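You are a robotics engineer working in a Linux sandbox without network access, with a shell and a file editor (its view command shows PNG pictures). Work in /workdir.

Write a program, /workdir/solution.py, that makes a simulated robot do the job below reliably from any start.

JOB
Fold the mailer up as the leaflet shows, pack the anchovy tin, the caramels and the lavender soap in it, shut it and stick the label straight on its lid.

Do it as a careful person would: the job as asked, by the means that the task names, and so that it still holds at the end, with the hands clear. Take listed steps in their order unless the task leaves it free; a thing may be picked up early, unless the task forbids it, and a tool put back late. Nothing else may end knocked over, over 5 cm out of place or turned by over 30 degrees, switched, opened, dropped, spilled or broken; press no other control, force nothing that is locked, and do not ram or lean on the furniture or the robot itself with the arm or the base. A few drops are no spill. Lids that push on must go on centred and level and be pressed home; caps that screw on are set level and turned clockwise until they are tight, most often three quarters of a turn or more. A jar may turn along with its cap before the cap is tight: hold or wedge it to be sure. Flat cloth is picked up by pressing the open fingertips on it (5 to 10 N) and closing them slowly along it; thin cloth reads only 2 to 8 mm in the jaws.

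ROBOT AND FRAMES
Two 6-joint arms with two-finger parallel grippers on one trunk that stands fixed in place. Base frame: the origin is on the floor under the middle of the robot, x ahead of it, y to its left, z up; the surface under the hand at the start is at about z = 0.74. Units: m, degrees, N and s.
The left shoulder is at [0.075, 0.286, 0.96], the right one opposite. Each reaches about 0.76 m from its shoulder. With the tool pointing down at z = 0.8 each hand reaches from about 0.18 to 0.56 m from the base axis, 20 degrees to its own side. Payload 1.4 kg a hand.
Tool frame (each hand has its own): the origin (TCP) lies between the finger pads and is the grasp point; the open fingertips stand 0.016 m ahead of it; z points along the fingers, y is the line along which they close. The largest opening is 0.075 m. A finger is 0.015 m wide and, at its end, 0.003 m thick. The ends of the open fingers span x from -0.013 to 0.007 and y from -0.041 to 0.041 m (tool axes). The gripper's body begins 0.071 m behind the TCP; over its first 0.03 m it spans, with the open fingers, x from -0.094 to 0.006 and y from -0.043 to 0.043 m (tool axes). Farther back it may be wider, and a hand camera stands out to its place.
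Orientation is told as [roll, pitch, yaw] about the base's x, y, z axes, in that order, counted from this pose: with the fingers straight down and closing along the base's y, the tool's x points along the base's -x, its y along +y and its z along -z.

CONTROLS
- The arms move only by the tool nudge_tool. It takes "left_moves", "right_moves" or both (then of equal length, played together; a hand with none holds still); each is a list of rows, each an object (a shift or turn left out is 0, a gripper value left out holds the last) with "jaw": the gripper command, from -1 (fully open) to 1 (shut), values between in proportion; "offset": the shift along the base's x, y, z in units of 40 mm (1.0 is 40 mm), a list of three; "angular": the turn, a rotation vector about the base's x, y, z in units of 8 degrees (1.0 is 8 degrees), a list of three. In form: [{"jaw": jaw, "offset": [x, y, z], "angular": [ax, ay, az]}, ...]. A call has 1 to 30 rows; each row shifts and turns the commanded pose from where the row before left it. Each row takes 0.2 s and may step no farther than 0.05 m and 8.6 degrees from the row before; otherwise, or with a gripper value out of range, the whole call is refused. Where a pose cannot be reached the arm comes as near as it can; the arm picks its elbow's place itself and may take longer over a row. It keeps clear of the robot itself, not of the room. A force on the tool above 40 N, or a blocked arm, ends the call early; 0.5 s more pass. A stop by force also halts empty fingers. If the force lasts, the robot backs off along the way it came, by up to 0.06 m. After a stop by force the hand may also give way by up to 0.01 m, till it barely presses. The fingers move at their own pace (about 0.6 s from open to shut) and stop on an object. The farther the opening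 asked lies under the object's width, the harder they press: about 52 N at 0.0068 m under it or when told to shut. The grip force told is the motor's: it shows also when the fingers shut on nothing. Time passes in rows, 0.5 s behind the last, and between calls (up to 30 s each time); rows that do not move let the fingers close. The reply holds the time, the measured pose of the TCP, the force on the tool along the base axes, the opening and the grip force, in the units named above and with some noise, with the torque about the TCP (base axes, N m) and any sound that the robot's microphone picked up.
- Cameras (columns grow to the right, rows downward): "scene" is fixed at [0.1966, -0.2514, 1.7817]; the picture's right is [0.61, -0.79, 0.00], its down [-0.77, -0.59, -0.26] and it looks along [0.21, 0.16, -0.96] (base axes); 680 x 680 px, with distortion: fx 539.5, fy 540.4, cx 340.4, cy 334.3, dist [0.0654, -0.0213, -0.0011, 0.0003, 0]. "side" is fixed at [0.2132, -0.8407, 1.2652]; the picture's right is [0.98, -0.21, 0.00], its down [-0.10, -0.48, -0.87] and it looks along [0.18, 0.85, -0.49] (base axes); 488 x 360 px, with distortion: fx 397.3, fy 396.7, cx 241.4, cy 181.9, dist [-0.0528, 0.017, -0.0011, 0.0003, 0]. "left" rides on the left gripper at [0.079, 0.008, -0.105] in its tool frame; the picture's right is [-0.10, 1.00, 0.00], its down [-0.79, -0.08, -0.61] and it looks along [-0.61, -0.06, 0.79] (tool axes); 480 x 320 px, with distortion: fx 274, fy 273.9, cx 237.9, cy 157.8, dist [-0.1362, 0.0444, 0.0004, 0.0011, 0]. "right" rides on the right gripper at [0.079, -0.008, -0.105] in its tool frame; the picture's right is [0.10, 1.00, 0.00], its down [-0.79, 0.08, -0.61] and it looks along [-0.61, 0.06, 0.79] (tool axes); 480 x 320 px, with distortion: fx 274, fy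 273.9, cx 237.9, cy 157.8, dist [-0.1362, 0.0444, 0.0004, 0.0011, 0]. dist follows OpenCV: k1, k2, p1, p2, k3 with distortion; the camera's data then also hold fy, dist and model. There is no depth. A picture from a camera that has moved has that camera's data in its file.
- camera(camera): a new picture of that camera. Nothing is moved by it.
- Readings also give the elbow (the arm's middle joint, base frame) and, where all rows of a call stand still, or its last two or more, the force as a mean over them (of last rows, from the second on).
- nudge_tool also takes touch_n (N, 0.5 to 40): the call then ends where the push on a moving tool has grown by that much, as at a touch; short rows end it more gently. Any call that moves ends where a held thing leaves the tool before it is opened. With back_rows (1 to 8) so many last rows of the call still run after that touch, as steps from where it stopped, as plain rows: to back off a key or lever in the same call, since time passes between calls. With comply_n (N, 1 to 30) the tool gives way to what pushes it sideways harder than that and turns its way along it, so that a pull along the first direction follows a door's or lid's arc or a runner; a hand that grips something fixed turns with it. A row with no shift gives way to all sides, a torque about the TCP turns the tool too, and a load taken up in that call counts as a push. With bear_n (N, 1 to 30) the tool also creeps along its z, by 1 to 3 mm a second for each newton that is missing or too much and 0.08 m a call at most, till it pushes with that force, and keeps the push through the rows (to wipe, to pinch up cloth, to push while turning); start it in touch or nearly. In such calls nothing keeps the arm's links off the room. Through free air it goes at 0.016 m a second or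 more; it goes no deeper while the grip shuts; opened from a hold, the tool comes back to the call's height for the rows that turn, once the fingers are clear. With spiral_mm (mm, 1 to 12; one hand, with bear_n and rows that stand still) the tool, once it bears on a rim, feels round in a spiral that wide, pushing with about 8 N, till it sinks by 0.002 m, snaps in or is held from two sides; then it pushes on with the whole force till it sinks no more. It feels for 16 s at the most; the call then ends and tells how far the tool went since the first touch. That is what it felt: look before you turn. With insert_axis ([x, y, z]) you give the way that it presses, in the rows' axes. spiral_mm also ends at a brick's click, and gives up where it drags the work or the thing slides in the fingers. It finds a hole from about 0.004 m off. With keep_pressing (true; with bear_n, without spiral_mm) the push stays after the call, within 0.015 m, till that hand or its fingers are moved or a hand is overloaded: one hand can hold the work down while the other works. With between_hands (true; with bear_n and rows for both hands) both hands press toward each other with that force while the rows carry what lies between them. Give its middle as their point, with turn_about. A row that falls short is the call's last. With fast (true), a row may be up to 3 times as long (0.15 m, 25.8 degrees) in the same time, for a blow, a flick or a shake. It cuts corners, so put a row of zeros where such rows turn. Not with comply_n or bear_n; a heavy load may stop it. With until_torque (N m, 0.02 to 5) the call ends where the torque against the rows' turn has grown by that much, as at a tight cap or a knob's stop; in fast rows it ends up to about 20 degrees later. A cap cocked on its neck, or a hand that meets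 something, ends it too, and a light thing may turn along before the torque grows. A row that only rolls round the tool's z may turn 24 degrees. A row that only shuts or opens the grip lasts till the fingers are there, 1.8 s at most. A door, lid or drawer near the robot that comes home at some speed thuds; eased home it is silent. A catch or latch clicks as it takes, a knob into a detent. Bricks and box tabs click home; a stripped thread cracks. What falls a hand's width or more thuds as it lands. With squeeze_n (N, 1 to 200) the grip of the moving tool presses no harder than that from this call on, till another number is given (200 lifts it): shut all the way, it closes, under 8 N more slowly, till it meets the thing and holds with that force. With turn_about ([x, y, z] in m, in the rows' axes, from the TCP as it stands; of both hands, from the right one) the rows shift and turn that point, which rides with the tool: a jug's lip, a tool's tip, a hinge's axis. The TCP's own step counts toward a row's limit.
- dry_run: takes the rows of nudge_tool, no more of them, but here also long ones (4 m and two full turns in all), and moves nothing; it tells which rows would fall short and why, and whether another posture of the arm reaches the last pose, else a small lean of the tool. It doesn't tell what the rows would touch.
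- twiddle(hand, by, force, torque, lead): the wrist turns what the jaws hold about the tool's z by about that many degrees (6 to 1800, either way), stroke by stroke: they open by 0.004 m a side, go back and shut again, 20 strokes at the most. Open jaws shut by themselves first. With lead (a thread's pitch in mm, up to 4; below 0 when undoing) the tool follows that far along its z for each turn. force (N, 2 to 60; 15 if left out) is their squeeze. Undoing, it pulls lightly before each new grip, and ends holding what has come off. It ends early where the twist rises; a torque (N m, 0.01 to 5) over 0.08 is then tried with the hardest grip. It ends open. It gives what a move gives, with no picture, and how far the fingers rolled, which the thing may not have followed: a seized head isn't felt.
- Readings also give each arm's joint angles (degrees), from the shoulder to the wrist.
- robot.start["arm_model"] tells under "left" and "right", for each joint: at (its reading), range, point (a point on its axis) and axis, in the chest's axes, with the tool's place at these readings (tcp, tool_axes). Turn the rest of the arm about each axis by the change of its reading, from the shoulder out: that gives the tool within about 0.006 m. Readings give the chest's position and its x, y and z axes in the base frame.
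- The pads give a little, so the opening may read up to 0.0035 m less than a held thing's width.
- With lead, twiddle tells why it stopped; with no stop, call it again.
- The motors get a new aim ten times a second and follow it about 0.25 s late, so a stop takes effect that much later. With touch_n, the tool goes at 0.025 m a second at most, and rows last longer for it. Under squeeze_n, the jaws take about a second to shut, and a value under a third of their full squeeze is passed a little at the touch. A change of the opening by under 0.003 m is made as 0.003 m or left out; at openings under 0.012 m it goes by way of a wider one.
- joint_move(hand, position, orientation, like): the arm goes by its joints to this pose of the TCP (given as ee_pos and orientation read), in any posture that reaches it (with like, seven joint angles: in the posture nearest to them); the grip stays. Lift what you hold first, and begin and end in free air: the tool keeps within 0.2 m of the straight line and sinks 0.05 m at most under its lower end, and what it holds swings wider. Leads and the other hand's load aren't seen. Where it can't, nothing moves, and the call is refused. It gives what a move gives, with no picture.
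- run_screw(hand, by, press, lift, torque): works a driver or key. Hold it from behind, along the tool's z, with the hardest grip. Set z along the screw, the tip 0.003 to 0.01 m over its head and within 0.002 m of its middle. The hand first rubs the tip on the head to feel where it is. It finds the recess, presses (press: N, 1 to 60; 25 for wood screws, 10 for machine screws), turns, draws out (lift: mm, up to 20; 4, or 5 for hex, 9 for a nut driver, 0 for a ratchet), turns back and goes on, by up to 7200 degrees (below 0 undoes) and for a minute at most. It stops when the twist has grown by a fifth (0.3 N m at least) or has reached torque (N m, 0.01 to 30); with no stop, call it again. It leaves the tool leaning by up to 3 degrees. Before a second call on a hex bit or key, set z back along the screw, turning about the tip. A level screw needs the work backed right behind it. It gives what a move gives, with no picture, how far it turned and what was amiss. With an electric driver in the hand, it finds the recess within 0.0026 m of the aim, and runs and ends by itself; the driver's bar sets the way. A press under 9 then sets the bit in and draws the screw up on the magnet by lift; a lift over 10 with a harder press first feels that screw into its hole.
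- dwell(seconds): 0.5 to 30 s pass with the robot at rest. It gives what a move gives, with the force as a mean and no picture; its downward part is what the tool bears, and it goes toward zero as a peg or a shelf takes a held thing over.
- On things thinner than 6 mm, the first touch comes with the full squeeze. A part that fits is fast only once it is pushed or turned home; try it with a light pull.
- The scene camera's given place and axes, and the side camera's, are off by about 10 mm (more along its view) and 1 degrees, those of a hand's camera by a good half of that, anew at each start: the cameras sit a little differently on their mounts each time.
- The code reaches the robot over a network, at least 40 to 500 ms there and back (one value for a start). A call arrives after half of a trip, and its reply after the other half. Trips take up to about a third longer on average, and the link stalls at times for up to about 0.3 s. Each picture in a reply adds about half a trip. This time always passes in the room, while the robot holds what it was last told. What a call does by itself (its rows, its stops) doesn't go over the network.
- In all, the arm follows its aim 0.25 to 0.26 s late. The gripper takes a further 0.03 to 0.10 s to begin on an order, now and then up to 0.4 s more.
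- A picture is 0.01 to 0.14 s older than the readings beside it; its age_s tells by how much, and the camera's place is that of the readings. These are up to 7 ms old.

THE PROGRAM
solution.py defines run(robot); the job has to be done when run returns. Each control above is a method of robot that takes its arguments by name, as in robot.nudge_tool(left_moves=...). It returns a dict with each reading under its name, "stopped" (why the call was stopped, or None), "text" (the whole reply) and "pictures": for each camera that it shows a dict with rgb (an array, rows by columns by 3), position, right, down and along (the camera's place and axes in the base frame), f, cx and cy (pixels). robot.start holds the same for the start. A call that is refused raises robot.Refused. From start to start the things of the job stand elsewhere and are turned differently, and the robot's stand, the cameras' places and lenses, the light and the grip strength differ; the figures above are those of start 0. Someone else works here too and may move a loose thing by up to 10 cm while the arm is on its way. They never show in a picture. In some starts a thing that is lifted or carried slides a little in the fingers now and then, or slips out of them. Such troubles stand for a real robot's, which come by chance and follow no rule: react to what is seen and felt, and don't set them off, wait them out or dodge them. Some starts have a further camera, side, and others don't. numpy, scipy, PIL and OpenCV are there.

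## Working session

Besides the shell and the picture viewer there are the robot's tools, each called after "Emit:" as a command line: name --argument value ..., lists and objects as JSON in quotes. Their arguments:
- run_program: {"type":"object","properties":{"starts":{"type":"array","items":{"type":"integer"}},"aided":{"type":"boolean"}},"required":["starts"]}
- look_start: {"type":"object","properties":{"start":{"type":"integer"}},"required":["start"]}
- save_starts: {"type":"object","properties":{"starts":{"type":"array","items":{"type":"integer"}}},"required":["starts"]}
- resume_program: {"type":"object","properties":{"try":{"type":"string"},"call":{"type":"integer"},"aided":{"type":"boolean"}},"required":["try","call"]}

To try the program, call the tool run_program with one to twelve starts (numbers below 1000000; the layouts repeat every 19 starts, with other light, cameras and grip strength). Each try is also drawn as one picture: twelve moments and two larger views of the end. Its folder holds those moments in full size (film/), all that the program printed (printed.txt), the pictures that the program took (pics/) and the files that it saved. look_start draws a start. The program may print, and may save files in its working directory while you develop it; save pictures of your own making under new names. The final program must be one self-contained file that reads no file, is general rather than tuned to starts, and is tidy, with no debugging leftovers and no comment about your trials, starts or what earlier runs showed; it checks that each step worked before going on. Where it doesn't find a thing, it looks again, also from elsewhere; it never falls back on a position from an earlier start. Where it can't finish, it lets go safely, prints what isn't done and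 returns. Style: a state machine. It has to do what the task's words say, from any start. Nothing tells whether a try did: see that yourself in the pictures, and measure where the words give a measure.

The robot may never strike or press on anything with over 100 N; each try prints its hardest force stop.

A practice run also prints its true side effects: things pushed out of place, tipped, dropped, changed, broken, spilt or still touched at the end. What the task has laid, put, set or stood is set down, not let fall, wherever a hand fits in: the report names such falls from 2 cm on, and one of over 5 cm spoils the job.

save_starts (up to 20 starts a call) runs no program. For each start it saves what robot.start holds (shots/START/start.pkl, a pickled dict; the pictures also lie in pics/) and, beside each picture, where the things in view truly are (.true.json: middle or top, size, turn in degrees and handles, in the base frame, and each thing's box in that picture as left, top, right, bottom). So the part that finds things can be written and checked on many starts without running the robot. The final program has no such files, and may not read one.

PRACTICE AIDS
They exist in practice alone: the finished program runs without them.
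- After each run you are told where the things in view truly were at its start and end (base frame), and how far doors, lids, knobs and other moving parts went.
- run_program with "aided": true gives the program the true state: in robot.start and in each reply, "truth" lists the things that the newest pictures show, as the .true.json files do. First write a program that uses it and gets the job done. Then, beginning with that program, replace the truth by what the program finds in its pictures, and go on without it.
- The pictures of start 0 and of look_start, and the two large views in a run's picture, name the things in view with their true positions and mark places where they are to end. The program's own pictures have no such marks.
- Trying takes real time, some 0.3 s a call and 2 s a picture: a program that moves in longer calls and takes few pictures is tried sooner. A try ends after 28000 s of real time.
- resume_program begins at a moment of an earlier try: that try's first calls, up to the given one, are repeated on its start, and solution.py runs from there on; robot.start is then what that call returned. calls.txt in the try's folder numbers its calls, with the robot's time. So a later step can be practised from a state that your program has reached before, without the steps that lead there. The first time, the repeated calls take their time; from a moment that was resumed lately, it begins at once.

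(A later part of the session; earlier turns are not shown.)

```bash
cd /workdir; cat src/f_pack.py src/h_plan.py
```

```text
# ---------------------------------------------------------------- the goods

GRASP = tip_at([-0.003, 0, 0.006], aim(0, 28, 0))  # the tool in the frame of a thing that it holds


def rim(name):
    """Points round a good, in its own frame."""
    corners = rectangle(*GOODS[name]["size"][:2])
    return np.c_[np.vstack([corners, (corners + np.roll(corners, 1, 0)) / 2]), [0.009] * 8]


class Packer(Folder):
    """The moves that carry the goods."""

    def __init__(self, hands):
        super().__init__(hands)
        self.carried, self.origin, self.stowed = None, None, set()

    def find_good(self, name, stirred=0.002):
        self.take_views()
        if not self.locate(name, stirred):
            self.seek([name])

    def near_good(self, name, tool):
        """Travel to a pose in a good's frame, and make sure there that it has stayed."""
        hand, aimed = GOODS[name]["hand"], self.sight.pose(name) @ tool
        self.travel(hand, aimed, 0.09, OPEN)
        self.take_views([hand, "scene"])
        if not self.locate(name, 0.002) or length((self.sight.pose(name) @ tool - aimed)[:3, 3]) > 0.015:
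            raise Moved(f"the {name} has moved")

    def grasps(self, name, poses):
        """For poses of a good, the better of the two ways to take it, in its own frame, and the room that this leaves."""
        router, ways = self.router(GOODS[name]["hand"], OPEN, but=[name]), np.array([GRASP, frame(R=rz(180)) @ GRASP])
        rooms = np.array([np.minimum(router.room(poses @ way), router.room(poses @ shifted(way, 0.07 * UP))) for way in ways])
        return ways[rooms.argmax(0)], rooms.max(0)

    def places(self, name, turned=False):
        """Places on the table where a good could lie and be taken, and how much room it would have on a straight way there."""
        here, s = self.sight.pose(name), SIDE[GOODS[name]["hand"]]
        spots = plane(0.2, 0.6, 0.0, 0.64, TABLE, 0.025).reshape(-1, 3) * [1, s, 1]
        spots = spots[np.all([spots @ normal > offset + 0.06 for normal, offset in self.edges + [(AHEAD, 0.1)]], 0)]
        outward = np.degrees(np.arctan2(spots[:, 1] - s * 0.3, spots[:, 0] - 0.06))
        poses = np.array([frame(spot, rz(yaw) if turned else here[:3, :3]) for spot, yaw in zip(spots, outward)])
        slabs = self.solids(name) + [Slab(self.box @ T, PANELS[panel][3], CARD) for panel, T in self.panels().items()]
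        points = np.linspace(place(here, rim(name)), place(poses, rim(name)), 12)
        rooms = np.min([np.minimum(slab.distance(points), slab.distance(points - 0.008 * UP)).min(-1) for slab in slabs], 0)
        fit = (rooms[-1] > 0.03) & (self.grasps(name, poses)[1] > 0.018)
        return poses[fit], rooms[1:, fit].min(0) - min(rooms[0, 0] - 0.002, 0.008)

    def drag(self, name, to):
        """Slide a good along the table, with the fingertips pressed on its top."""
        hand, top = GOODS[name]["hand"], GOODS[name]["size"][2] * UP
        here, router = self.sight.pose(name), self.router(hand, SHUT, but=[name])
        outward = np.degrees(np.arctan2(here[1, 3] - SIDE[hand] * 0.3, here[0, 3] - 0.06))
        axes = [rz(outward + yaw) @ aim(roll, lean, 0) for roll in (0, 70, -70) for yaw in (0, -25, 25, -70, 70) for lean in (25, 35, 12, 48, 0, -15)]
        points = np.vstack([np.linspace(here[:3, 3], to, 6), here[:3, 3] + 0.05 * UP, to + 0.03 * UP]) + top
        R = max(axes, key=lambda R: min(0.02, router.room([tip_at(p, R) for p in points]).min()))
        self.near_good(name, inverse(here) @ tip_at(here[:3, 3] + top + 0.025 * UP, R))
        start = self.sight.pose(name)[:3, 3]
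        self.hands.go(hand, tip_at(start + top + 0.01 * UP, R), step=0.006, jaw=SHUT, rest=3, squeeze_n=200)
        self.hands.go(hand, tip_at(start + top, R), step=0.004, push=-4 * UP, rest=1)
        self.take_along([hand], np.array([frame(shift) for shift in np.linspace(0, to - start, int(length(to - start) / 0.01) + 3)]))
        self.trace("dragged", hand)
        self.lift_off([hand])
        self.sight.suppose(name, frame(to, here[:3, :3]), 0.004, 10)
        self.rise(hand, 0.07)
        self.hands.grip(hand, OPEN)
        self.find_good(name)

    def fetch(self, name):
        """Draw a good to where it can be taken, if it can't be where it lies."""
        for _ in range(3):
            here = self.sight.pose(name)
            if self.grasps(name, here[None])[1][0] > 0.008:
                return
            poses, room = self.places(name)
            self.expect(len(poses), f"there is no place to take the {name} from")
            self.drag(name, poses[(length(poses[:, :3, 3] - here[:3, 3]) - 30 * np.minimum(room, 0)).argmin(), :3, 3])

    def holding(self, name):
        return abs(self.hands[GOODS[name]["hand"]].opening - GOODS[name]["size"][1]) < 0.008

    def pick(self, name):
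        hand = GOODS[name]["hand"]
        self.fetch(name)
        grasp = self.grasps(name, self.sight.pose(name)[None])[0][0]
        self.near_good(name, shifted(grasp, 0.035 * UP))
        tool = self.sight.pose(name) @ grasp
        self.hands.go(hand, shifted(tool, 0.022 * UP), tool, step=0.008, rest=1, free=True)
        self.hands.settle(hand)
        self.hands.grip(hand, SHUT, squeeze_n=14)
        self.carried, self.origin = name, self.sight.pose(name)
        self.trace(f"gripped {self.hands[hand].opening}", hand)
        self.expect(self.holding(name), f"the {name} isn't in the jaws")
        del self.sight.heights[name]
        self.loads[hand], self.hands.carrying = place(inverse(GRASP), rim(name) * [0.85, 0.75, 1]), True

    def put(self, name, pose, height, lean=0.0):
        """Carry a good at a height and set it down; with a lean, its one long edge comes first."""
        hand, width = GOODS[name]["hand"], GOODS[name]["size"][1]
        tool = pose @ frame(UP * width / 2 * np.sin(np.radians(abs(lean))), rx(lean)) @ GRASP
        self.travel(hand, shifted(tool, 0.008 * UP), height)
        self.expect(self.holding(name), f"the {name} has slipped out")
        self.hands.settle(hand)
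        self.hands.go(hand, tool, step=0.003, push=-1.5 * UP, rest=1)
        self.trace(f"set {self.hands[hand].opening}", hand)
        self.release(hand, width + 0.005)
        self.hands.go(hand, shifted(tool, pose[:3, :3] @ rx(lean) @ (0.025 * UP)), step=0.007)
        self.sight.suppose(name, pose, 0.004, 4)
        self.rise(hand, 0.09)

    def release(self, hand, opening):
        self.hands.carrying = False
        self.loads.pop(hand, None)
        self.hands.grip(hand, jaws_at(min(opening, 0.075)), squeeze_n=200)

    def clear_away(self, name, busy):
        """Move a good away from some points: slide it if there is a free way, else carry it."""
        self.find_good(name)
        for turned in (False, True):
            poses, room = self.places(name, turned)
            apart = length(poses[:, None, :2, 3] - busy[:, :2]).min(1, initial=1.0)
            worth = np.minimum(apart, 0.2) - 0.15 * length(poses[:, :3, 3] - self.sight.pose(name)[:3, 3])
            free = (room > 0) & (apart > 0.11)
            if not turned and free.any():
                return self.drag(name, poses[np.where(free, worth, -1).argmax(), :3, 3])
        self.expect(len(poses), f"there is no place to put the {name} aside")
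        self.pick(name)
        self.put(name, poses[worth.argmax()], 0.035)

    @staticmethod
    def bed(name):
        return frame([0.004, GOODS[name]["bed"], CARD])

    def inside(self, name):
        return name in self.sight.heights and (abs(place(inverse(self.box) @ self.sight.pose(name), rim(name))[:, :2]) < [0.064, 0.096]).all()

    def pack(self, name):
        hand = GOODS[name]["hand"]
        if hand not in self.loads:
            self.find_good(name)
        if not self.inside(name):
            if hand not in self.loads:
                self.pick(name)
            self.approach(hand, self.bed(name) @ shifted(GRASP, 0.085 * UP), 0.095)
            self.put(name, self.box @ self.bed(name), 0.0, GOODS[name]["lean"])
            self.find_good(name, 0.004)
        self.expect(self.inside(name), f"the {name} doesn't lie in the mailer")
        self.stowed.add(name)
        del self.sight.heights[name]


# ---------------------------------------------------------------- making room

COARSE = BALLS[(RADII >= 0.025) | (BALLS[:, 0] == 3) & (BALLS[:, 3] > 0.005) | (BALLS[:, 3] == -0.086) & (abs(BALLS[:, 2]) > 0.02)
               | (BALLS[:, 1] == -0.1)]
PIVOT = np.array([0.04, 0.0, 0.0])  # the middle of the blank
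HOME = on_table(0, 0, 0)
AMPLE, LEAST = 0.022, 0.006


def thinned(points, step=0.012):
    return np.unique(np.round(points / step), axis=0) * step


def apart(poses, pose):
    """How far poses on the table are from one; a turn counts by how far it takes a point 0.15 m out."""
    return np.hypot(length(poses[..., :3, 3] - pose[:3, 3]), 0.15 * length(poses[..., :3, 0] - pose[:3, 0]))


class Puppet:
    """An arm in a rehearsal: it is always where it is told to be."""

    goal, contact, opening, force, push = HOME, TIP, 0.0, np.zeros(3), np.zeros(3)
    pose = property(lambda self: self.goal)
    tip = property(lambda self: place(self.goal, TIP))


class Rehearsal(Hands):
    """Stands in for the hands, and notes where they and the card would go."""

    def __init__(self, worker):
        self.worker, self.arms = worker, {h: Puppet() for h in HANDS}
        self.stops, self.pairs, self.card = {}, [], np.zeros((0, 3))

    def call(self, *_, **__):
        pass

    settle = call

    def grip(self, hand, jaw, **_):
        self[hand].opening = 0.075 * (1 - np.mean(jaw)) / 2

    def follow(self, paths, jaws=None, rest=0, pushes=None, **_):
        for hand, path in paths.items():
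            arm, jaw, push = self[hand], (jaws or {}).get(hand), (pushes or {}).get(hand)
            if jaw is not None:
                self.grip(hand, jaw)
            stops = zip(path, np.broadcast_to(0.0 if push is None else push, (len(path), 3)))
            for arm.goal, push in list(stops)[::-5][::-1]:
                self.stops.setdefault(hand, []).append((arm.goal, place(arm.goal, arm.contact), push, arm.opening))
        if len(self.stops) == 2:
            self.pairs.append([len(self.stops[h]) - 1 for h in HANDS])
        self.card, self.heard = thinned(np.vstack([self.card, place(HOME, self.worker.outline())])), "click"


class Understudy(Closer):
    """Goes through a step without moving or looking, with the mailer at the origin."""

    box = HOME

    def __init__(self, worker):
        self.hands, self.sight = Rehearsal(self), SimpleNamespace(root=worker.sight.root)
        self.angles, self.square, self.locked = dict(worker.angles), set(worker.square), set(worker.locked)
        self.folds, self.loads = {}, {}

    def check(self, *_):
        pass

    expect = take_views = check

    def approach(self, hand, local, height, jaw=None):
        self.follow({hand: [local]}, {hand: jaw})

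    reach = approach

    def pack(self, name):
        for height in (0.0, 0.1):
            self.approach(GOODS[name]["hand"], self.bed(name) @ shifted(GRASP, height * UP), height, jaws_at(0.05))

    def stick_label(self, tilt, lean):
        self.lay_label(lean)
        self.dab_label()


class Planner(Closer):
    """Finds a place at which the arms have room for the next steps, and slides the mailer there."""

    def rehearsals(self, steps):
        """For each step in turn, a rehearsal of each of its ways."""
        worker = self
        for step in steps:
            doubles = [Understudy(worker) for _ in step.ways]
            for worker, way in zip(doubles, step.ways):
                getattr(worker, step.moves)(*way)
            yield [double.hands for double in doubles]

    def card_room(self, points):
        """How far the card keeps from the robot and from the things that are to stay where they are."""
        return np.min([off_robot(self.hands["right"], points)] + [slab.distance(points) for slab in self.solids(*GOODS)], 0).min(-1)

    def margins(self, rehearsal, stations):
        """The least room that a rehearsed step has with the mailer at each station."""
        if len(stations) > 150:
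            return np.concatenate([self.margins(rehearsal, part) for part in np.array_split(stations, len(stations) // 100 + 1)])
        shifts, radii, ordered = stations @ inverse(HOME), COARSE[:, 4], {}
        rooms = [self.card_room(place(shifts, rehearsal.card))]
        rooms += [stations[:, :3, 3] @ normal - offset - 0.03 for normal, offset in self.edges]
        for hand, stops in rehearsal.stops.items():
            arm, (poses, points, pushes, openings) = self.hands[hand], map(np.array, zip(*stops))
            q, points, pushes = arm.posture(shifts[:, None] @ poses), place(shifts, points), pushes @ np.swapaxes(shifts[:, :3, :3], 1, 2)
            _, origins, axes = arm.chain(q)
            led = q - arm.errors[:6] + (np.cross(axes, points[..., None, :] - origins) * pushes[..., None, :]).sum(-1) / STIFFNESS
            balls, ordered[hand] = balls_at(arm, q, openings, COARSE), balls_at(arm, led, openings, COARSE)
            rooms += [np.minimum(arm.slack(q) + 0.004, (arm.room(led) + 4) * 0.003).min(1),
                      (np.minimum(off_robot(arm, ordered[hand]) + 0.004, off_robot(arm, balls) - 0.008) - radii).min((1, 2))]
            rooms += [(slab.distance(balls) - radii).min((1, 2)) for slab in self.solids(*GOODS)]
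            rooms += [np.where(pushes[..., 2] < -0.9, points @ normal - offset + 0.01, 1).min(1) for normal, offset in self.edges]
        if rehearsal.pairs:
            near, (left, right) = COARSE[:, 0] < 2, (ordered[h][:, list(stops)] for h, stops in zip(HANDS, zip(*rehearsal.pairs)))
            rooms += [between(one[:, :, near], radii[near], other, radii).min(1) + 0.002 for one, other in ((left, right), (right, left))]
        return np.min(rooms, 0)

    def best_station(self, steps):
        """Where to do the next steps, and which of them: a lack of room is weighed against sliding the mailer once more."""
        def lacks(stations, count):
            rooms = np.array([np.max([self.margins(way, stations) for way in ways], 0) for ways in rehearsals[:count]])
            return (np.maximum(AMPLE - rooms, 0) / 0.014) ** 2 + 0.5 * apart(stations, on_table(0.38, 0, 0))

        rehearsals = list(self.rehearsals(steps))
        places = [(x, y, yaw) for x in np.arange(0.3, 0.49, 0.02) for y in np.arange(-0.09, 0.25, 0.03) for yaw in range(-24, 49, 8)]
        stations = np.array([self.box] + [on_table(*p) for p in places])
        ahead, stays = np.zeros(len(stations)), 0
        for lack in lacks(stations, len(steps))[::-1]:
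            stays = 1 + stays * (ahead <= ahead.min() + 1)
            ahead = lack + np.minimum(ahead, ahead.min() + 1)
        far = apart(stations, self.box)
        best = (ahead + 2 * far + (far > 1e-4)).argmin()
        near = stations[:1] if best == 0 else np.array([on_table(*np.add(places[best - 1], (x, y, yaw))) for x in np.linspace(-0.01, 0.01, 5)
                                                        for y in np.linspace(-0.02, 0.02, 5) for yaw in (-4, 0, 4)])
        self.trace(f"station for {stays[best]} steps")
        return near[lacks(near, stays[best]).sum(0).argmin()], steps[:stays[best]]

    def way_to(self, station):
        """Poses of the mailer, close together, that lead to a station: by way of a place where it has room to turn."""
        first, last = (np.r_[place(T, PIVOT)[:2], heading(T)] for T in (self.box, station))
        outline, ways = thinned(self.outline()), []
        for swing in {wrap(last[2] - first[2]), (last[2] - first[2]) % 360, (last[2] - first[2]) % -360}:
            end = np.r_[last[:2], first[2] + swing]
            ways += [[first, end]] + [[first, np.r_[spot, first[2]], np.r_[spot, end[2]], end]
                                      for spot in [first[:2], last[:2], *plane(0.3, 0.5, -0.08, 0.21, 0, 0.04).reshape(-1, 3)[:, :2]]]

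        def poses(way):
            stops = [stop for a, b in zip(way, way[1:])
                     for stop in np.linspace(a, b, int(np.ceil(length((b - a) * [1, 1, 0.0035]) / 0.02)) + 1)[1:]]
            return np.array([on_table(*stop) @ frame(-PIVOT) for stop in [first] + stops])

        def worth(path):
            room = np.min([self.card_room(place(path, outline))] + [place(path, PIVOT) @ n - offset - 0.06 for n, offset in self.edges], 0)
            return np.minimum(room - min(room[0] - 0.002, room[-1] - 0.002, AMPLE), 0).sum() - 0.0005 * len(path)

        return max(map(poses, ways), key=worth)

    def handhold(self, hand, to):
        """The local pose in which a hand presses on the mailer to slide it to a pose, and the point of the tool that presses."""
        spot = frame([-0.005, SIDE[hand] * (0.14 if self.angles[hand + " outer"] < 15 else 0.035), CARD])
        if max(self.angles["front"], self.angles["back"]) < 25:
            middle, swing = place(self.box, [0.03, 0, CARD]), wrap(heading(to) - heading(self.box))
            nearer = [0.38, 0.0, middle[2]] - (middle + place(to, [0.03, 0, CARD])) / 2
            spot = inverse(self.box) @ frame(middle + nearer * min(1, 0.045 / length(nearer)), rz(-swing / 2)) @ frame(SIDE[hand] * 0.08 * LEFT)
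        holds = [(self.on_side(hand, -0.005, twist), FLANK, 0.008) for twist in (14, 28, 0, 42, -14) if hand in self.locked]
        holds += [(spot @ tip_at([0, 0, 0], sided(hand, yaw, ahead, leftward)), TIP, 0.003 if holds else 0.015) for leftward in (-25, -38, -15)
                  for ahead in (10, 25, -5) for yaw in (0, 30, -30, -60, 60, -90) if not (self.stowed and holds)]
        poses, points, enough = zip(*holds)
        among, beyond = self.router(hand, SHUT), Router(self.hands, hand, self.solids(*GOODS), 0.0)
        beyond.other = place(to @ inverse(self.box), beyond.other)
        best = np.min([among.room(self.box @ frame(0.012 * UP) @ poses), beyond.room(to @ poses), enough], 0).argmax()
        return poses[best], points[best]

    def slide(self, path, within):
        """Press on the mailer with both hands, take it along some poses, and go on till it is seen to be at the last."""
        holds, start, end = {}, self.box, path[-1]
        for hand in sorted(HANDS, key=lambda h: -SIDE[h] * self.hands[h].tip[1]):
            pose, self.hands[hand].contact = holds[hand] = self.handhold(hand, end)
            self.travel(hand, start @ shifted(pose, 0.015 * UP), 0.05 + pose[2, 3], SHUT)
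        self.look(cameras=["scene", *HANDS])
        if apart(start, self.box) > 0.012:
            raise Moved("the mailer has moved")
        self.follow({h: line(shifted(pose, 0.015 * UP), pose, 0.005) for h, (pose, _) in holds.items()}, pushes=dict.fromkeys(HANDS, -4 * UP), rest=2)
        left = np.inf
        for _ in range(4):
            self.take_along(HANDS, np.array([moved(A, gap(B, A) * k) for A, B in zip([self.box, *path], path) for k in (0.33, 0.67, 1)]) @ inverse(self.box))
            self.sight.suppose("mailer", moved(end, gap(self.box, end) * 0.2))
            if not self.look(0.012, cameras=[c for c in self.sight.cameras if c not in HANDS]) or not within < apart(self.box, end) < left - 0.001:
                break
            path, left = [moved(self.box, gap(end, self.box) / 2), end], apart(self.box, end)
        self.lift_off(HANDS)
        self.expect(self.look(0.006), "the mailer can't be seen")

    def low_points(self, rehearsal, station):
        """Where the card and the hands come near the table in a rehearsed step."""
        shift, points = station @ inverse(HOME), [place(station @ inverse(HOME), rehearsal.card)]
        for hand, stops in rehearsal.stops.items():
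            poses, _, _, openings = map(np.array, zip(*stops))
            balls = balls_at(self.hands[hand], self.hands[hand].posture(shift @ poses), openings)
            points += [(balls + RADII[:, None] * way).reshape(-1, 3) for way in np.vstack([np.eye(3), -np.eye(3)])]
        points = np.vstack(points)
        return thinned(points[points[:, 2] < TABLE + 0.03], 0.008)

    def clear(self, now, later):
        """Move the goods that lie at some points, to where they won't be in the way later either."""
        for name in GOODS:
            if name in self.sight.heights and not self.inside(name) and self.solid(name).distance(now).min() < 0.012:
                self.trace(f"clearing {name}")
                self.clear_away(name, np.vstack([now, later()]))
                self.park(GOODS[name]["hand"])

    def arrange(self, steps, enough):
        """Make room for the first of the steps, unless it has enough. Gives the way to do it that has the most."""
        def busy():
            return np.vstack([self.low_points(max(ways, key=lambda way: min(AMPLE, self.margins(way, station[None])[0])), station)
                              for ways in self.rehearsals(covered) if ways[0].pairs])

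        def rooms():
            return np.minimum([self.margins(way, self.box[None])[0] for way in ways], AMPLE)

        ways, station, covered = next(self.rehearsals(steps)), self.box, steps
        self.trace(f"rooms {rooms() * 1e3}")
        if rooms().max() < enough:
            station, covered = self.best_station(steps)
        if apart(station, self.box) > 0.001:
            path = self.way_to(station)
            self.trace(f"to {station[:2, 3] * 1e3} {heading(station):.0f} in {len(path)}")
            self.clear(place(path, thinned(self.outline())).reshape(-1, 3), busy)
            for stroke in np.array_split(path[1:], (len(path) + 4) // 6):
                self.slide(stroke, 0.004 if apart(stroke[-1], station) < 0.001 else 0.007)
            for _ in range(2):
                if apart(station, self.box) > (0.012 if rooms().max() > LEAST + 0.004 else 0.004):
                    self.slide([station], 0.003)
            for hand in HANDS:
                self.park(hand)
            self.trace(f"rooms {rooms() * 1e3}")
        best = rooms().argmax()
        if ways[best].pairs:
            self.clear(self.low_points(ways[best], self.box), busy)
        return steps[0].ways[best]
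```

```bash
cd /workdir; cat src/e_fold.py
```

```text
# ---------------------------------------------------------------- folding

def pad(R, facing, opening=0.075):
    """The inner corner of that fingertip whose pad faces the given way."""
    return SPINE - np.array([0, opening / 2, 0]) * np.sign(R[:, 1] @ facing)


def behind_edge(T, edge, R, tip, depth):
    """The tool pose in which a finger lies against an edge of the panel T and reaches behind it."""
    along = R[:, 2] - max(0.0, R[:, 2] @ T[:3, 2]) * T[:3, 2]
    return tip_at(place(T, edge) + depth * unit(along), R, tip)


FLANK = np.array([-0.016, 0, 0.004])  # a point on the fingers' slanting edge
PALM = np.array([0.005, 0, -0.071])  # the edge of the gripper's body, between the fingers


class Folder(Worker):
    """The moves that fold the mailer up. The hand that is named works; the other holds."""

    def __init__(self, hands):
        super().__init__(hands)
        self.locked, self.folds, self.holder = set(), {}, None

    def hold(self, hand, x, y, R, force=20.0, height=0.1, raised=0.0):
        """Press the mailer down with the shut fingers, at a spot that may be raised by so much till then."""
        self.approach(hand, tip_at([x, y, 0.015 + raised], R), height, SHUT)
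        self.holder = hand
        self.go(hand, tip_at([x, y, CARD], R), step=0.005, push=-3 * UP)
        self.press(hand, -force * UP)

    @staticmethod
    def on_side(hand, x, twist):
        """The pose in which the shut fingers lie on top of a finished side."""
        return tip_at([x, SIDE[hand] * 0.092, 0.067], rz(-SIDE[hand] * twist) @ sided(hand, 90, 0, -43), FLANK)

    def hold_side(self, hand, twist=8.0, x=-0.004):
        """Hold the mailer down by a side: on the flat strip, or on the top once it is rolled."""
        if hand not in self.locked:
            return self.hold(hand, -0.008, SIDE[hand] * 0.142, sided(hand, 30, 4, -33), 22)
        self.approach(hand, shifted(self.on_side(hand, x, twist), 0.013 * UP), 0.10, SHUT)
        self.hands[hand].contact, self.holder = FLANK, hand
        self.go(hand, self.on_side(hand, x, twist), step=0.004, push=-2 * UP)
        self.press(hand, -20 * UP, 10)

    def let_go(self, hand, height=0.1):
        """Ease the push, lift the fingers off, and draw them back along their length if their tips were pressing."""
        arm = self.hands[hand]
        self.press(hand, -2 * UP, 4)
        if arm.contact is FLANK:
            self.hands.go(hand, shifted(arm.goal, 0.03 * UP), step=0.008)
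            arm.contact = TIP
            return
        here = arm.pose
        back = -here[:3, 2] / max(0.5, -here[2, 2])
        self.hands.go(hand, shifted(here, 0.012 * UP), step=0.006)
        self.hands.go(hand, shifted(here, 0.012 * UP + (height - 0.012) * back))

    def reach_edge(self, hand, edge, inward, R, force):
        """Set an open finger on the table beside a flat panel and push its pad against the cut edge.

        Gives the height at which the fingertip reads there.
        """
        arm = self.hands[hand]
        arm.contact = tip = pad(R, inward)
        for down in (3.0, 4.5, 6.0):
            self.go(hand, tip_at(edge - 0.011 * inward + 0.008 * UP, R, tip), step=0.008, rest=1, free=True)
            self.go(hand, tip_at(edge - 0.008 * inward, R, tip), step=0.003, push=-3 * UP, rest=1)
            ground = np.clip(place(arm.pose, tip)[2] - TABLE, -0.004, 0.005)
            self.trace("down", hand, tip)
            self.go(hand, tip_at(edge + ground * UP, R, tip), step=0.002, push=(2 + down / 2) * inward - down * UP)
            self.press(hand, force * inward - down * UP)
            self.trace("edge", hand, tip)
            if place(arm.pose, tip)[2] - TABLE < ground + 0.0006:
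                break
            self.press(hand, -1.0 * UP)
        self.press(hand, force * inward + 0.5 * UP)
        return ground

    def swing(self, hand, crease, goal, station, force=0.0, most=10.0, step=6.0, gain=150.0, rows=3):
        """Turn a crease to an angle; station(angle) gives the pose, the way the panel moves and a further push.

        The push that the crease needs is found on the way, from how far the fingertip trails, and is given
        back; None tells that the finger has slipped off the edge against which it pushed.
        """
        arm, start = self.hands[hand], self.angles[crease]
        marks = np.linspace(start, goal, int(abs(goal - start) / step) + 2)
        for last, mark in zip(marks, marks[1:]):
            poses, normals, pushes = zip(*[station(a) for a in np.linspace(last, mark, rows + 1)[1:]])
            self.angles[crease] = mark
            for _ in range(3):
                self.follow({hand: poses}, pushes={hand: [p + force * n for p, n in zip(pushes, normals)]})
                miss = (place(arm.goal, arm.contact) - place(arm.pose, arm.contact)) @ self.box[:3, :3]
                self.trace(f"swing {mark:.0f} force {force:.1f}", hand, arm.contact)
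                if length(pushes[-1]) > 5 and miss @ unit(pushes[-1]) < -0.022:
                    return None
                lag = miss @ normals[-1]
                spent, force = force >= most, np.clip(force + gain * lag, 0.0, most)
                if lag < 0.006 or spent or not gain:
                    break
                poses, normals, pushes = poses[-1:] * 2, normals[-1:] * 2, pushes[-1:] * 2
        return force

    def set_crease(self, hand, crease, station, force, seconds=8.0):
        """Hold a fold till it has set, and ease it back to where it will rest."""
        fold = self.folds[crease] = self.angles[crease]
        self.hands.call("dwell", seconds=seconds)
        self.trace("held", hand, self.hands[hand].contact)
        rest = 0.62 * (fold - 5)
        angles = np.linspace(fold, rest - 4, int((fold - rest) / 6) + 2)[1:]
        poses, normals, _ = zip(*[station(a) for a in angles])
        self.angles[crease] = rest
        self.follow({hand: poses}, pushes={hand: [n * force * max(0.0, (a - rest) / (fold - rest) - 0.3) for a, n in zip(angles, normals)]})

    def pry(self, hand, crease, station, lift, step):
        """Lift a flat panel by the grip of a pad on its cut edge, so far that it stays a little raised."""
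        self.swing(hand, crease, step / 2, station, 0.5, gain=0, rows=7)
        if self.swing(hand, crease, lift, station, 2.0, gain=0, step=2 * step, rows=7) is None:
            station(1.0)
            self.angles[crease] = 1.0
        else:
            self.hands.call("dwell", seconds=3)
            self.swing(hand, crease, 10, station, 0.0, gain=0, step=2 * step, rows=5)

    def leave(self, hand, away, distance=0.04):
        """Move off a panel, and back along the fingers."""
        arm = self.hands[hand]
        off = shifted(arm.goal, self.box[:3, :3] @ away)
        self.hands.go(hand, off, shifted(off, -distance * off[:3, 2]), step=0.015)
        arm.contact = TIP

    # ------------------------------------------------------------ front and back

    def crease_walls(self, hand):
        """Crease the back wall by lifting all that lies before it, and the front wall on the way down."""
        s, helper = SIDE[hand], OTHER[hand]
        edge, ground = np.array([-0.1208, s * 0.036, 0.0]), 0.0

        def lifted(a):
            return inverse(folded({"back": a})["back"])

        def prying(a):
            T, R = lifted(a), sided(hand, -97, 5, -15)
            return tip_at(place(T, edge) + ground * UP, R, pad(R, AHEAD)), T[:3, 2], 8 * T[:3, 0]

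        def resting(a):
            T, R = lifted(a), sided(hand, -92, 24, -24)
            return behind_edge(T, edge, R, pad(R, AHEAD), 0.018), T[:3, 2], T[:3, 0] * np.interp(a, [20, 50], [2.5, 0])

        def on_floor(a):
            return tip_at(place(lifted(a), [0.015, -s * 0.02, CARD + 0.001]), sided(helper, np.interp(a, [10, 35], [-20, -65]), 0, -32))

        bent = self.angles["back"]
        self.approach(hand, shifted(prying(0)[0] if bent < 5 else resting(bent)[0], [-0.012 - 0.0003 * bent, 0, 0.03]), 0.06, OPEN)
        self.hold(helper, 0.092, -s * 0.02, sided(helper, -72, -5, -40), 20, 0.08, 0.0008 * bent * (self.sight.root == "floor"))
        self.sight.root = "back"
        for lift in (38, 42, 44):
            if self.angles["back"] < 5:
                self.angles["back"] = 0.0
                ground = self.reach_edge(hand, edge, AHEAD, prying(0)[0][:3, :3], 8)
                self.pry(hand, "back", prying, lift, 7)
                self.leave(hand, -0.012 * AHEAD, 0.0)
                self.check({("back",): (0, 24)})
        self.expect(self.angles["back"] >= 5, "the front edge of the blank didn't come up")
        first = self.angles["back"] = max(self.angles["back"] - 1, 7)
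        self.go(hand, shifted(resting(first)[0], [-0.02, 0, 0]), step=0.01, rest=1, free=True)
        self.hands[hand].contact = pad(resting(first)[0][:3, :3], AHEAD)
        self.go(hand, resting(first)[0], step=0.004, push=resting(first)[2])
        self.press(helper, -14 * UP)
        force = self.swing(hand, "back", 72, resting, 1.0, most=3, step=8, gain=50, rows=4)
        self.set_crease(hand, "back", resting, force, 6)

        rest = self.angles["back"]
        self.let_go(helper, 0.06)
        self.go(helper, shifted(on_floor(rest), 0.02 * UP), on_floor(rest), step=0.015, rest=1)
        down = np.linspace(rest, 7, 12)
        self.follow({helper: [on_floor(a) for a in down], hand: [resting(a - 1)[0] for a in down]})
        self.trace("tipped", hand, self.hands[hand].contact)
        self.sight.root, self.angles["front"] = "floor", 20.0
        station = self.front_station(hand, 0.036, 3.0, 0.075)
        pose, normal, push = station(20)
        self.follow({helper: line(on_floor(7), on_floor(0), 0.0012), hand: [pose] * 5}, pushes={helper: -22 * UP, hand: push + 2 * normal})
        self.trace("pressed", hand, self.hands[hand].contact)
        self.swing(hand, "front", 40, station, 2.5, most=8, step=5, gain=150)
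        self.press(helper, -15 * UP)
        force = self.swing(hand, "front", 70, station, 2.5, most=5, step=8, gain=100)
        self.set_crease(hand, "front", station, force, 5)
        self.leave(hand, -0.008 * AHEAD, 0.03)
        self.let_go(helper, 0.08)

    @staticmethod
    def front_station(hand, y, along, opening):
        def station(a):
            T = folded({"front": a})["front"]
            R = sided(hand, np.interp(a, [70, 150], [-92, -102]), np.interp(a, [60, 110, 150], [24, 12, 17]), -22)
            edge = [np.interp(a, [110, 150], [-0.1208, -0.114]), SIDE[hand] * y, 0]
            return behind_edge(T, edge, R, pad(R, AHEAD, opening), 0.015), T[:3, 2], T[:3, 0] * np.interp(a, [25, 55], [along, 0])
        return station

    def overfold_front(self, hand, fold):
        """Push the front wall far over, so that it springs back to upright."""
        helper, station = OTHER[hand], self.front_station(hand, 0.06, 1.5, 0.04)
        self.hold(helper, 0.018, SIDE[helper] * 0.083, sided(helper, 90, 5, -40), 18)
        self.approach(hand, shifted(station(self.angles["front"])[0], [-0.012, 0, 0]), 0.09, jaws_at(0.04))
        self.hands[hand].contact = pad(station(0)[0][:3, :3], AHEAD, 0.04)
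        force = self.swing(hand, "front", fold, station, 1.0, most=5, step=10, gain=100)
        self.set_crease(hand, "front", station, force)
        self.leave(hand, -0.012 * AHEAD)
        self.let_go(helper, 0.08)

    def overfold_back(self, hand, fold):
        """Push the back wall over by a wing of the lid, and farther on by the foot of the lid."""
        s, helper = SIDE[hand], OTHER[hand]

        def station(a):
            T = folded({**self.angles, "back": a})["lid"]
            R = sided(hand, 30, np.interp(a, [45, 80], [16, 3]), np.interp(a, [60, 110], [-58, -45]))
            return behind_edge(T, [0.185, s * 0.14, 0], R, SPINE, np.interp(a, [35, 60, 102, 130], [0.016, 0.025, 0.03, 0.08])), T[:3, 2], np.zeros(3)

        if fold < 110:
            self.hold(helper, -0.025, -s * 0.045, sided(helper, -90, 16, -28), 15)
        else:
            self.hold_side(helper)
        self.approach(hand, shifted(station(self.angles["back"] - 6)[0], s * 0.045 * LEFT), 0.05, SHUT)
        self.go(hand, station(self.angles["back"] - 6)[0], step=0.015, rest=1, free=True)
        self.trace("behind", hand, SPINE)
        self.hands[hand].contact = SPINE
        force = self.swing(hand, "back", fold, station, 0.5, most=5, step=8, gain=80)
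        self.set_crease(hand, "back", station, force)
        self.go(hand, tip_at(place(station(self.angles["back"] - 6)[0], TIP) + s * 0.05 * LEFT, sided(hand, 30, 16, -50)))
        self.hands[hand].contact = TIP
        self.let_go(helper, 0.08)

    # ------------------------------------------------------------ ears

    def fold_ear(self, hand, end, fold):
        """Push an ear round low down, where the push hardly moves its wall."""
        s, ear, helper = SIDE[hand], f"{hand} {end} ear", OTHER[hand]
        x, swings = {"front": (-0.075, [(58, 20, -13), (60, 16, -18), (50, 16, -17)]),
                     "back": (0.075, [(40, -12, -30), (52, 12, -31), (62, 20, -29)])}[end]

        def station(a):
            T = folded({**self.angles, ear: a})[ear]
            R = sided(hand, *[np.interp(a, [0, 70, 145], k) for k in zip(*swings)])
            return tip_at(place(T, [x, s * 0.138, -0.005]), R), T[:3, 2], np.zeros(3)

        self.hold_side(helper)
        self.approach(hand, shifted(station(self.angles[ear] - 18)[0], [0, 0.04 * s, 0.02]), 0.05, SHUT)
        self.go(hand, station(self.angles[ear] - 18)[0], step=0.012, rest=1, free=True)
        force = self.swing(hand, ear, fold, station, 0.7, most=3, step=10, gain=80)
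        self.set_crease(hand, ear, station, min(force, 1.2))
        self.leave(hand, -0.012 * station(self.angles[ear])[1], 0.08)
        self.let_go(helper)

    # ------------------------------------------------------------ sides

    def bend_side(self, hand, outer, roll):
        """Take a side strip to be bent so; gives the pose of its inner wall."""
        self.angles.update({hand + " outer": outer, hand + " top": roll / 2, hand + " inner": roll / 2})
        return folded(self.angles)[hand + " inner"]

    def strip_end(self, hand):
        """How high the end of a side strip stands."""
        return place(folded(self.angles)[hand + " inner"], [0, SIDE[hand] * 0.227, 0])[2]

    def pry_side(self, hand):
        """Lift the end of a flat strip by its cut edge, far enough for it to stay a little raised."""
        s, ground = SIDE[hand], 0.0
        edge, inward, R = np.array([-0.014, s * 0.227, 0.0]), -s * LEFT, sided(hand, 4, 21, -5)

        def prying(a):
            end = place(self.bend_side(hand, 1, 2 * a), edge)
            chord = unit(np.array([edge[0], s * 0.0983, 0]) - end)
            return tip_at(end + ground * UP, R, pad(R, inward)), s * np.cross(chord, AHEAD), chord * np.interp(a, [15, 25], [9, 7])

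        self.approach(hand, shifted(prying(0)[0], -0.012 * inward + 0.03 * UP), 0.06, OPEN)
        ground = self.reach_edge(hand, edge, inward, R, 9)
        self.angles[hand + " inner"] = 0.0
        self.pry(hand, hand + " inner", prying, 22, 4.5)
        self.leave(hand, -0.015 * inward, 0.0)
        self.check({(hand + " top", hand + " inner"): (0, 22)})

    def raise_side(self, hand):
        """Get a finger under the raised end of a strip, pinch it, and crease its outer wall."""
        s, arm, helper = SIDE[hand], self.hands[hand], OTHER[hand]
        edge, inward, opening = np.array([-0.005, s * 0.227, 0.0]), -s * LEFT, 0.05

        def under(k):
            T = self.bend_side(hand, outer + k * (18 - outer), roll + k * (24 - roll))
            R = sided(hand, 0, 15, np.interp(k, [0, 1], [-32, -42]))
            depth = min(0.03, (place(T, edge)[2] - 0.003) / -R[2, 2])
            return behind_edge(T, edge, R, pad(R, inward, opening), depth), T[:3, 2], -s * T[:3, 1]

        def pinched(*bends):
            T = self.bend_side(hand, *bends)
            return tip_at(place(T, [-0.002, s * 0.197, CARD / 2]), T[:3, :3] @ rx(-s * 90) @ aim(0, 20, 0))

        self.hold(helper, 0.025, -s * 0.032, sided(helper, -99, 22, -27), 24)
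        for _ in range(3):
            if self.strip_end(hand) < 0.011:
                self.pry_side(hand)
        self.expect(self.strip_end(hand) >= 0.011, f"the end of the {hand} strip didn't come up")
        outer, roll = self.angles[hand + " outer"], self.angles[hand + " top"] + self.angles[hand + " inner"]
        first = under(0)[0]
        if length(place(self.box @ first, TIP) - arm.tip) > 0.07:
            self.approach(hand, shifted(first, -0.025 * inward + 0.02 * UP), 0.06, jaws_at(opening))
        self.go(hand, shifted(first, -0.025 * inward + 0.002 * UP), step=0.01, jaw=jaws_at(opening), rest=1, free=True)
        arm.contact = pad(first[:3, :3], inward, opening)
        self.go(hand, first, step=0.005, push=1.5 * inward)
        self.trace("under", hand, arm.contact)
        for k in (0.33, 0.66, 1.0):
            pose, normal, push = under(k)
            self.go(hand, pose, step=0.006, push=push + 1.2 * normal)
        arm.contact = TIP
        self.go(hand, pinched(25, 27), step=0.004, jaw=SHUT, squeeze_n=20, rest=4)
        self.trace(f"pinched {arm.opening}", hand)
        for stops in (np.linspace((25, 27), (55, 16), 8), np.linspace((55, 16), (86, 8), 8)):
            self.follow({hand: [pinched(*a) for a in stops[1:]]}, pushes={hand: 1.5 * inward})
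        self.hands.call("dwell", seconds=6)
        self.trace("held", hand)
        self.follow({hand: [pinched(*a) for a in np.linspace((86, 8), (50, 16), 8)[1:]]})
        self.hands.grip(hand, jaws_at(0.03), squeeze_n=200)
        self.leave(hand, np.zeros(3), 0.05)
        self.let_go(helper)

    def draw_ears(self, hand, twist):
        """Lay the fingers across the top edges of the ears and draw them to the middle: that pulls their walls upright.

        Walls that lean out put their ears in the way of the sides.
        """
        s, R = SIDE[hand], rz(-SIDE[hand] * twist) @ sided(hand, 90, 0, -46)
        # For each stroke: the push, and its stops as the place ahead and up, the opening and the roll toward the back.
        strokes = [(8, [(-0.046, 0.063, 0.0, 0), (-0.029, 0.059, 0.0, 0)]),
                   (18, [(0.006, 0.065, 0.074, 2), (0.001, 0.058, 0.046, 5), (0.001, 0.057, 0.046, -2)])]

        def over(x, z, _, roll):
            return tip_at([x, s * 0.101, z], ry(roll) @ R, FLANK)

        for force, stops in strokes[int(self.angles["front"] > 87):]:
            above, jaw = shifted(over(*stops[0]), 0.012 * UP), jaws_at(stops[0][2])
            if self.hands[hand].contact is FLANK:
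                self.go(hand, frame(0.012 * UP) @ inverse(self.box) @ self.hands[hand].goal, step=0.004)
                self.go(hand, above, step=0.01, jaw=jaw, rest=2, free=True)
            else:
                self.approach(hand, above, 0.10, jaw)
            self.hands[hand].contact, self.holder = FLANK, hand
            self.go(hand, over(*stops[0]), step=0.004, push=-2 * UP)
            self.press(hand, -0.7 * force * UP)
            for last, stop in zip(stops, stops[1:]):
                path = np.linspace(last, stop, 11 if last is stops[0] else 3)[1:]
                self.follow({hand: [over(*k) for k in path]}, {hand: jaws_at(path[:, 2])}, {hand: -force * UP}, rest=2)
                self.trace("drawn", hand, FLANK)
        self.angles.update(front=87.0, back=86.0)
        self.let_go(hand)

    def roll_side(self, hand, twist):
        """One open finger turns the inner wall over and down while the other backs the outer wall; then they pinch the side."""
        s, helper = SIDE[hand], OTHER[hand]
        # For each stop: the place of each fingertip outward and up (mm), the push outward and up (N), their place ahead and their lean.
        stops = [[172, 64, 211, 25, 0, 0, -8, 24], [150, 76, 189, 37, -0.7, 0.3, -8, 24], [122, 85, 161, 46, -1.2, 0.1, -8, 24],
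                 [92, 85, 131, 46, -2.2, -1.2, -8, 24], [85, 76, 118, 44, -3, -6, -8, 24], [81, 66, 108, 42, -4, -10, -8, 24],
                 [77, 55, 103, 38, -3, -10, -8, 26], [74, 43, 103, 34, -1, -6, -6, 28], [75, 31, 103, 30, 0, -3, 4, 34]]

        def station(stop):
            lead, trail = np.array([[stop[6], s * stop[0], stop[1]], [stop[6], s * stop[2], stop[3]]]) / 1000
            R = rx(-s * np.degrees(np.arctan2(stop[1] - stop[3], stop[2] - stop[0]))) @ aim(0, stop[7], 0)
            return tip_at((lead + trail) / 2, R), jaws_at(min(0.075, length(lead - trail))), [0, s * stop[4], stop[5]]

        if helper not in self.locked:
            self.draw_ears(helper, twist)
        self.hold_side(helper, twist)
        first = station(stops[0])[0]
        self.approach(hand, shifted(first, [0, s * 0.035, 0.02]), 0.05, OPEN)
        self.go(hand, first, rest=1, free=True)
        self.hands.heard = ""
        for last, stop in zip(stops, stops[1:]):
            poses, jaws, pushes = zip(*[station(k) for k in np.linspace(last, stop, 5)[1:]])
            self.follow({hand: poses}, {hand: jaws}, {hand: pushes}, squeeze_n=200)
            self.trace(f"rolled {stop[:4]} {self.hands[hand].opening}", hand)
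        self.bend_side(hand, 90, 180)
        for squeeze in (10, 15):
            if hand not in self.locked:
                self.lock_side(hand, squeeze)
        self.hands.grip(hand, jaws_at(0.03), squeeze_n=200)
        self.go(hand, station(stops[6])[0], station(stops[3])[0], station(stops[2])[0], step=0.012, jaw=jaws_at(0.04))
        self.let_go(helper)
        if hand not in self.locked:
            self.angles.update({hand + " outer": 52.0, hand + " top": 34.0, hand + " inner": 70.0})

    def lock_side(self, hand, squeeze):
        """Tilt the hand that pinches a side till its palm presses on the top, and the tabs click into their slots.

        A firm pinch brings the tabs over the slots, a light one keeps them there, and the open jaws let them slide home.
        """
        s, arm, helper = SIDE[hand], self.hands[hand], OTHER[hand]
        inward, hold = -s * LEFT, self.hands[helper].push

        def over(z, roll):
            return tip_at([-0.028, s * 0.094, z], rx(s * roll) @ aim(0, 48, 0), PALM)

        self.go(hand, shifted(over(0.081, 0), 0.01 * inward), step=0.004, jaw=jaws_at(0.038), push=-UP, squeeze_n=200)
        arm.contact = PALM
        self.go(hand, over(0.081, 0), step=0.002, jaw=SHUT, squeeze_n=30, rest=6)
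        self.trace(f"pinched {arm.opening}", hand, PALM)
        self.hands.grip(hand, jaws_at(0.016), squeeze_n=200)
        self.go(hand, over(0.080, 4), step=0.002, jaw=SHUT, squeeze_n=squeeze, rest=7)
        self.trace(f"pinched {arm.opening}", hand, PALM)
        try:
            for force in (10, 17, 24):
                self.go(hand, over(0.075, 5), step=0.002, push=force * (0.1 * inward - UP), rest=3)
                self.trace(f"pressed {force} {arm.opening} {arm.force}", hand, PALM)
                if "click" in self.hands.heard:
                    break
            self.go(hand, over(0.074, 9), step=0.002, push=14 * (0.15 * inward - UP), rest=1)
            for force in (14, 20, 26, 31, 35):
                self.go(hand, over(0.073, 9), step=0.002, push=force * (0.1 * inward - UP), rest=4, jaw=jaws_at(0.016), squeeze_n=200)
                self.trace(f"pressed {force} {arm.opening} {arm.force}", hand, PALM)
                if "click" in self.hands.heard and force > 22:
                    break
        except Overload:
            self.hands.press(helper, hold)
        if "click" in self.hands.heard:
            self.lock(hand)
        self.press(hand, -2 * UP, 6)
        arm.contact = TIP

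    def lock(self, side):
        """A side that is locked holds its ears and the front and back walls square."""
        self.locked.add(side)
        self.square |= {"front", "back"} | {f"{side} {part}" for part in ("outer", "top", "inner", "front ear", "back ear")}
        self.angles.update(dict.fromkeys(self.square, 90.0))
```

```bash
cd /workdir; grep -n -E '!!|END|==' runs/095_start6/trace.txt | cut -c1-220 | tail -40; cat dev/lg.py | head -30
```

```text
64:  [77] == crease the front and back walls ('right',)
122:  [157] == raise the back wall ('left', 105)
189:  [249] == stand the back wall up ('left', 150)
229:  [293] == stand the front wall up ('left', 152)
261:  [333] == fold the right front ear in ('right', 'front', 142)
294:  [377] == fold the left front ear in ('left', 'front', 142)
339:  [443] == fold the right back ear in ('right', 'back', 142)
371:  [486] == fold the left back ear in ('left', 'back', 142)
403:  [528] == raise the right side ('right',)
435:  [577] == roll the right side in ('right', 8)
491:  [657] == roll the right side in ('right', 8)
512:  !! stopped in row 4 (right hand): the force on the tool passed its limit at 44 N (the readings are from after the stop); the commanded pose is now the measured one ['roll_side', 'follow', 'follow', 'send', 'play']
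537:  [709] == roll the right side in ('right', 8)
558:  !! stopped in row 4 (right hand): the force on the tool passed its limit at 43 N (the readings are from after the stop); the commanded pose is now the measured one ['roll_side', 'follow', 'follow', 'send', 'play']
584:  [760] == roll the right side in ('right', 8)
605:  !! stopped in row 4 (right hand): the force on the tool passed its limit at 43 N (the readings are from after the stop); the commanded pose is now the measured one ['roll_side', 'follow', 'follow', 'send', 'play']
629:END arranging 812 2337s 15:51 BW=84 FW=84 LBE=80 LFE=82 RBE=88? RFE=83 RIW=68 ROW=51 RWT=19 | 409 -15 742 y8 t0
import pickle,sys,glob,numpy as np
sys.path.insert(0,'/workdir/dev')
from rig2 import *
def LOG(run): return stream(glob.glob(f'/workdir/runs/{run}*')[0]+'/log.pkl')
def tr(l,names): 
    T={NAMES[t['name']]:t['now'] for t in l['r'].get('truth',[]) if t['name'] in NAMES}
    return ' '.join(f"{AB[c]}={T[c]:.0f}" for c in T if AB[c] in names)
if __name__=='__main__':
    L=LOG(sys.argv[1]);a,b=map(int,sys.argv[2:4]);h=sys.argv[4];names=sys.argv[5].split(',')
    for l in L:
        r=l['r']
        if a<=l['n']<=b and l['name']!='camera':
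            m=[t for t in r.get('truth',[]) if t['name']=='mailer']
            print(l['n'],l['name'][:5],np.array(r[h+'_ee_pos'])*1e3,'op %.1f g%.0f'%(r[h+'_opening']*1e3,r[h+'_grip_force']),'F',np.array(r[h+'_ft_force']).round(),tr(l,names),m and (np.array(m[0]['centre'])*1e3).round(),[x[:90] for x in r['text'].split('\n') if x.startswith(('heard','stopped')) or 'short' in x] or '')
```

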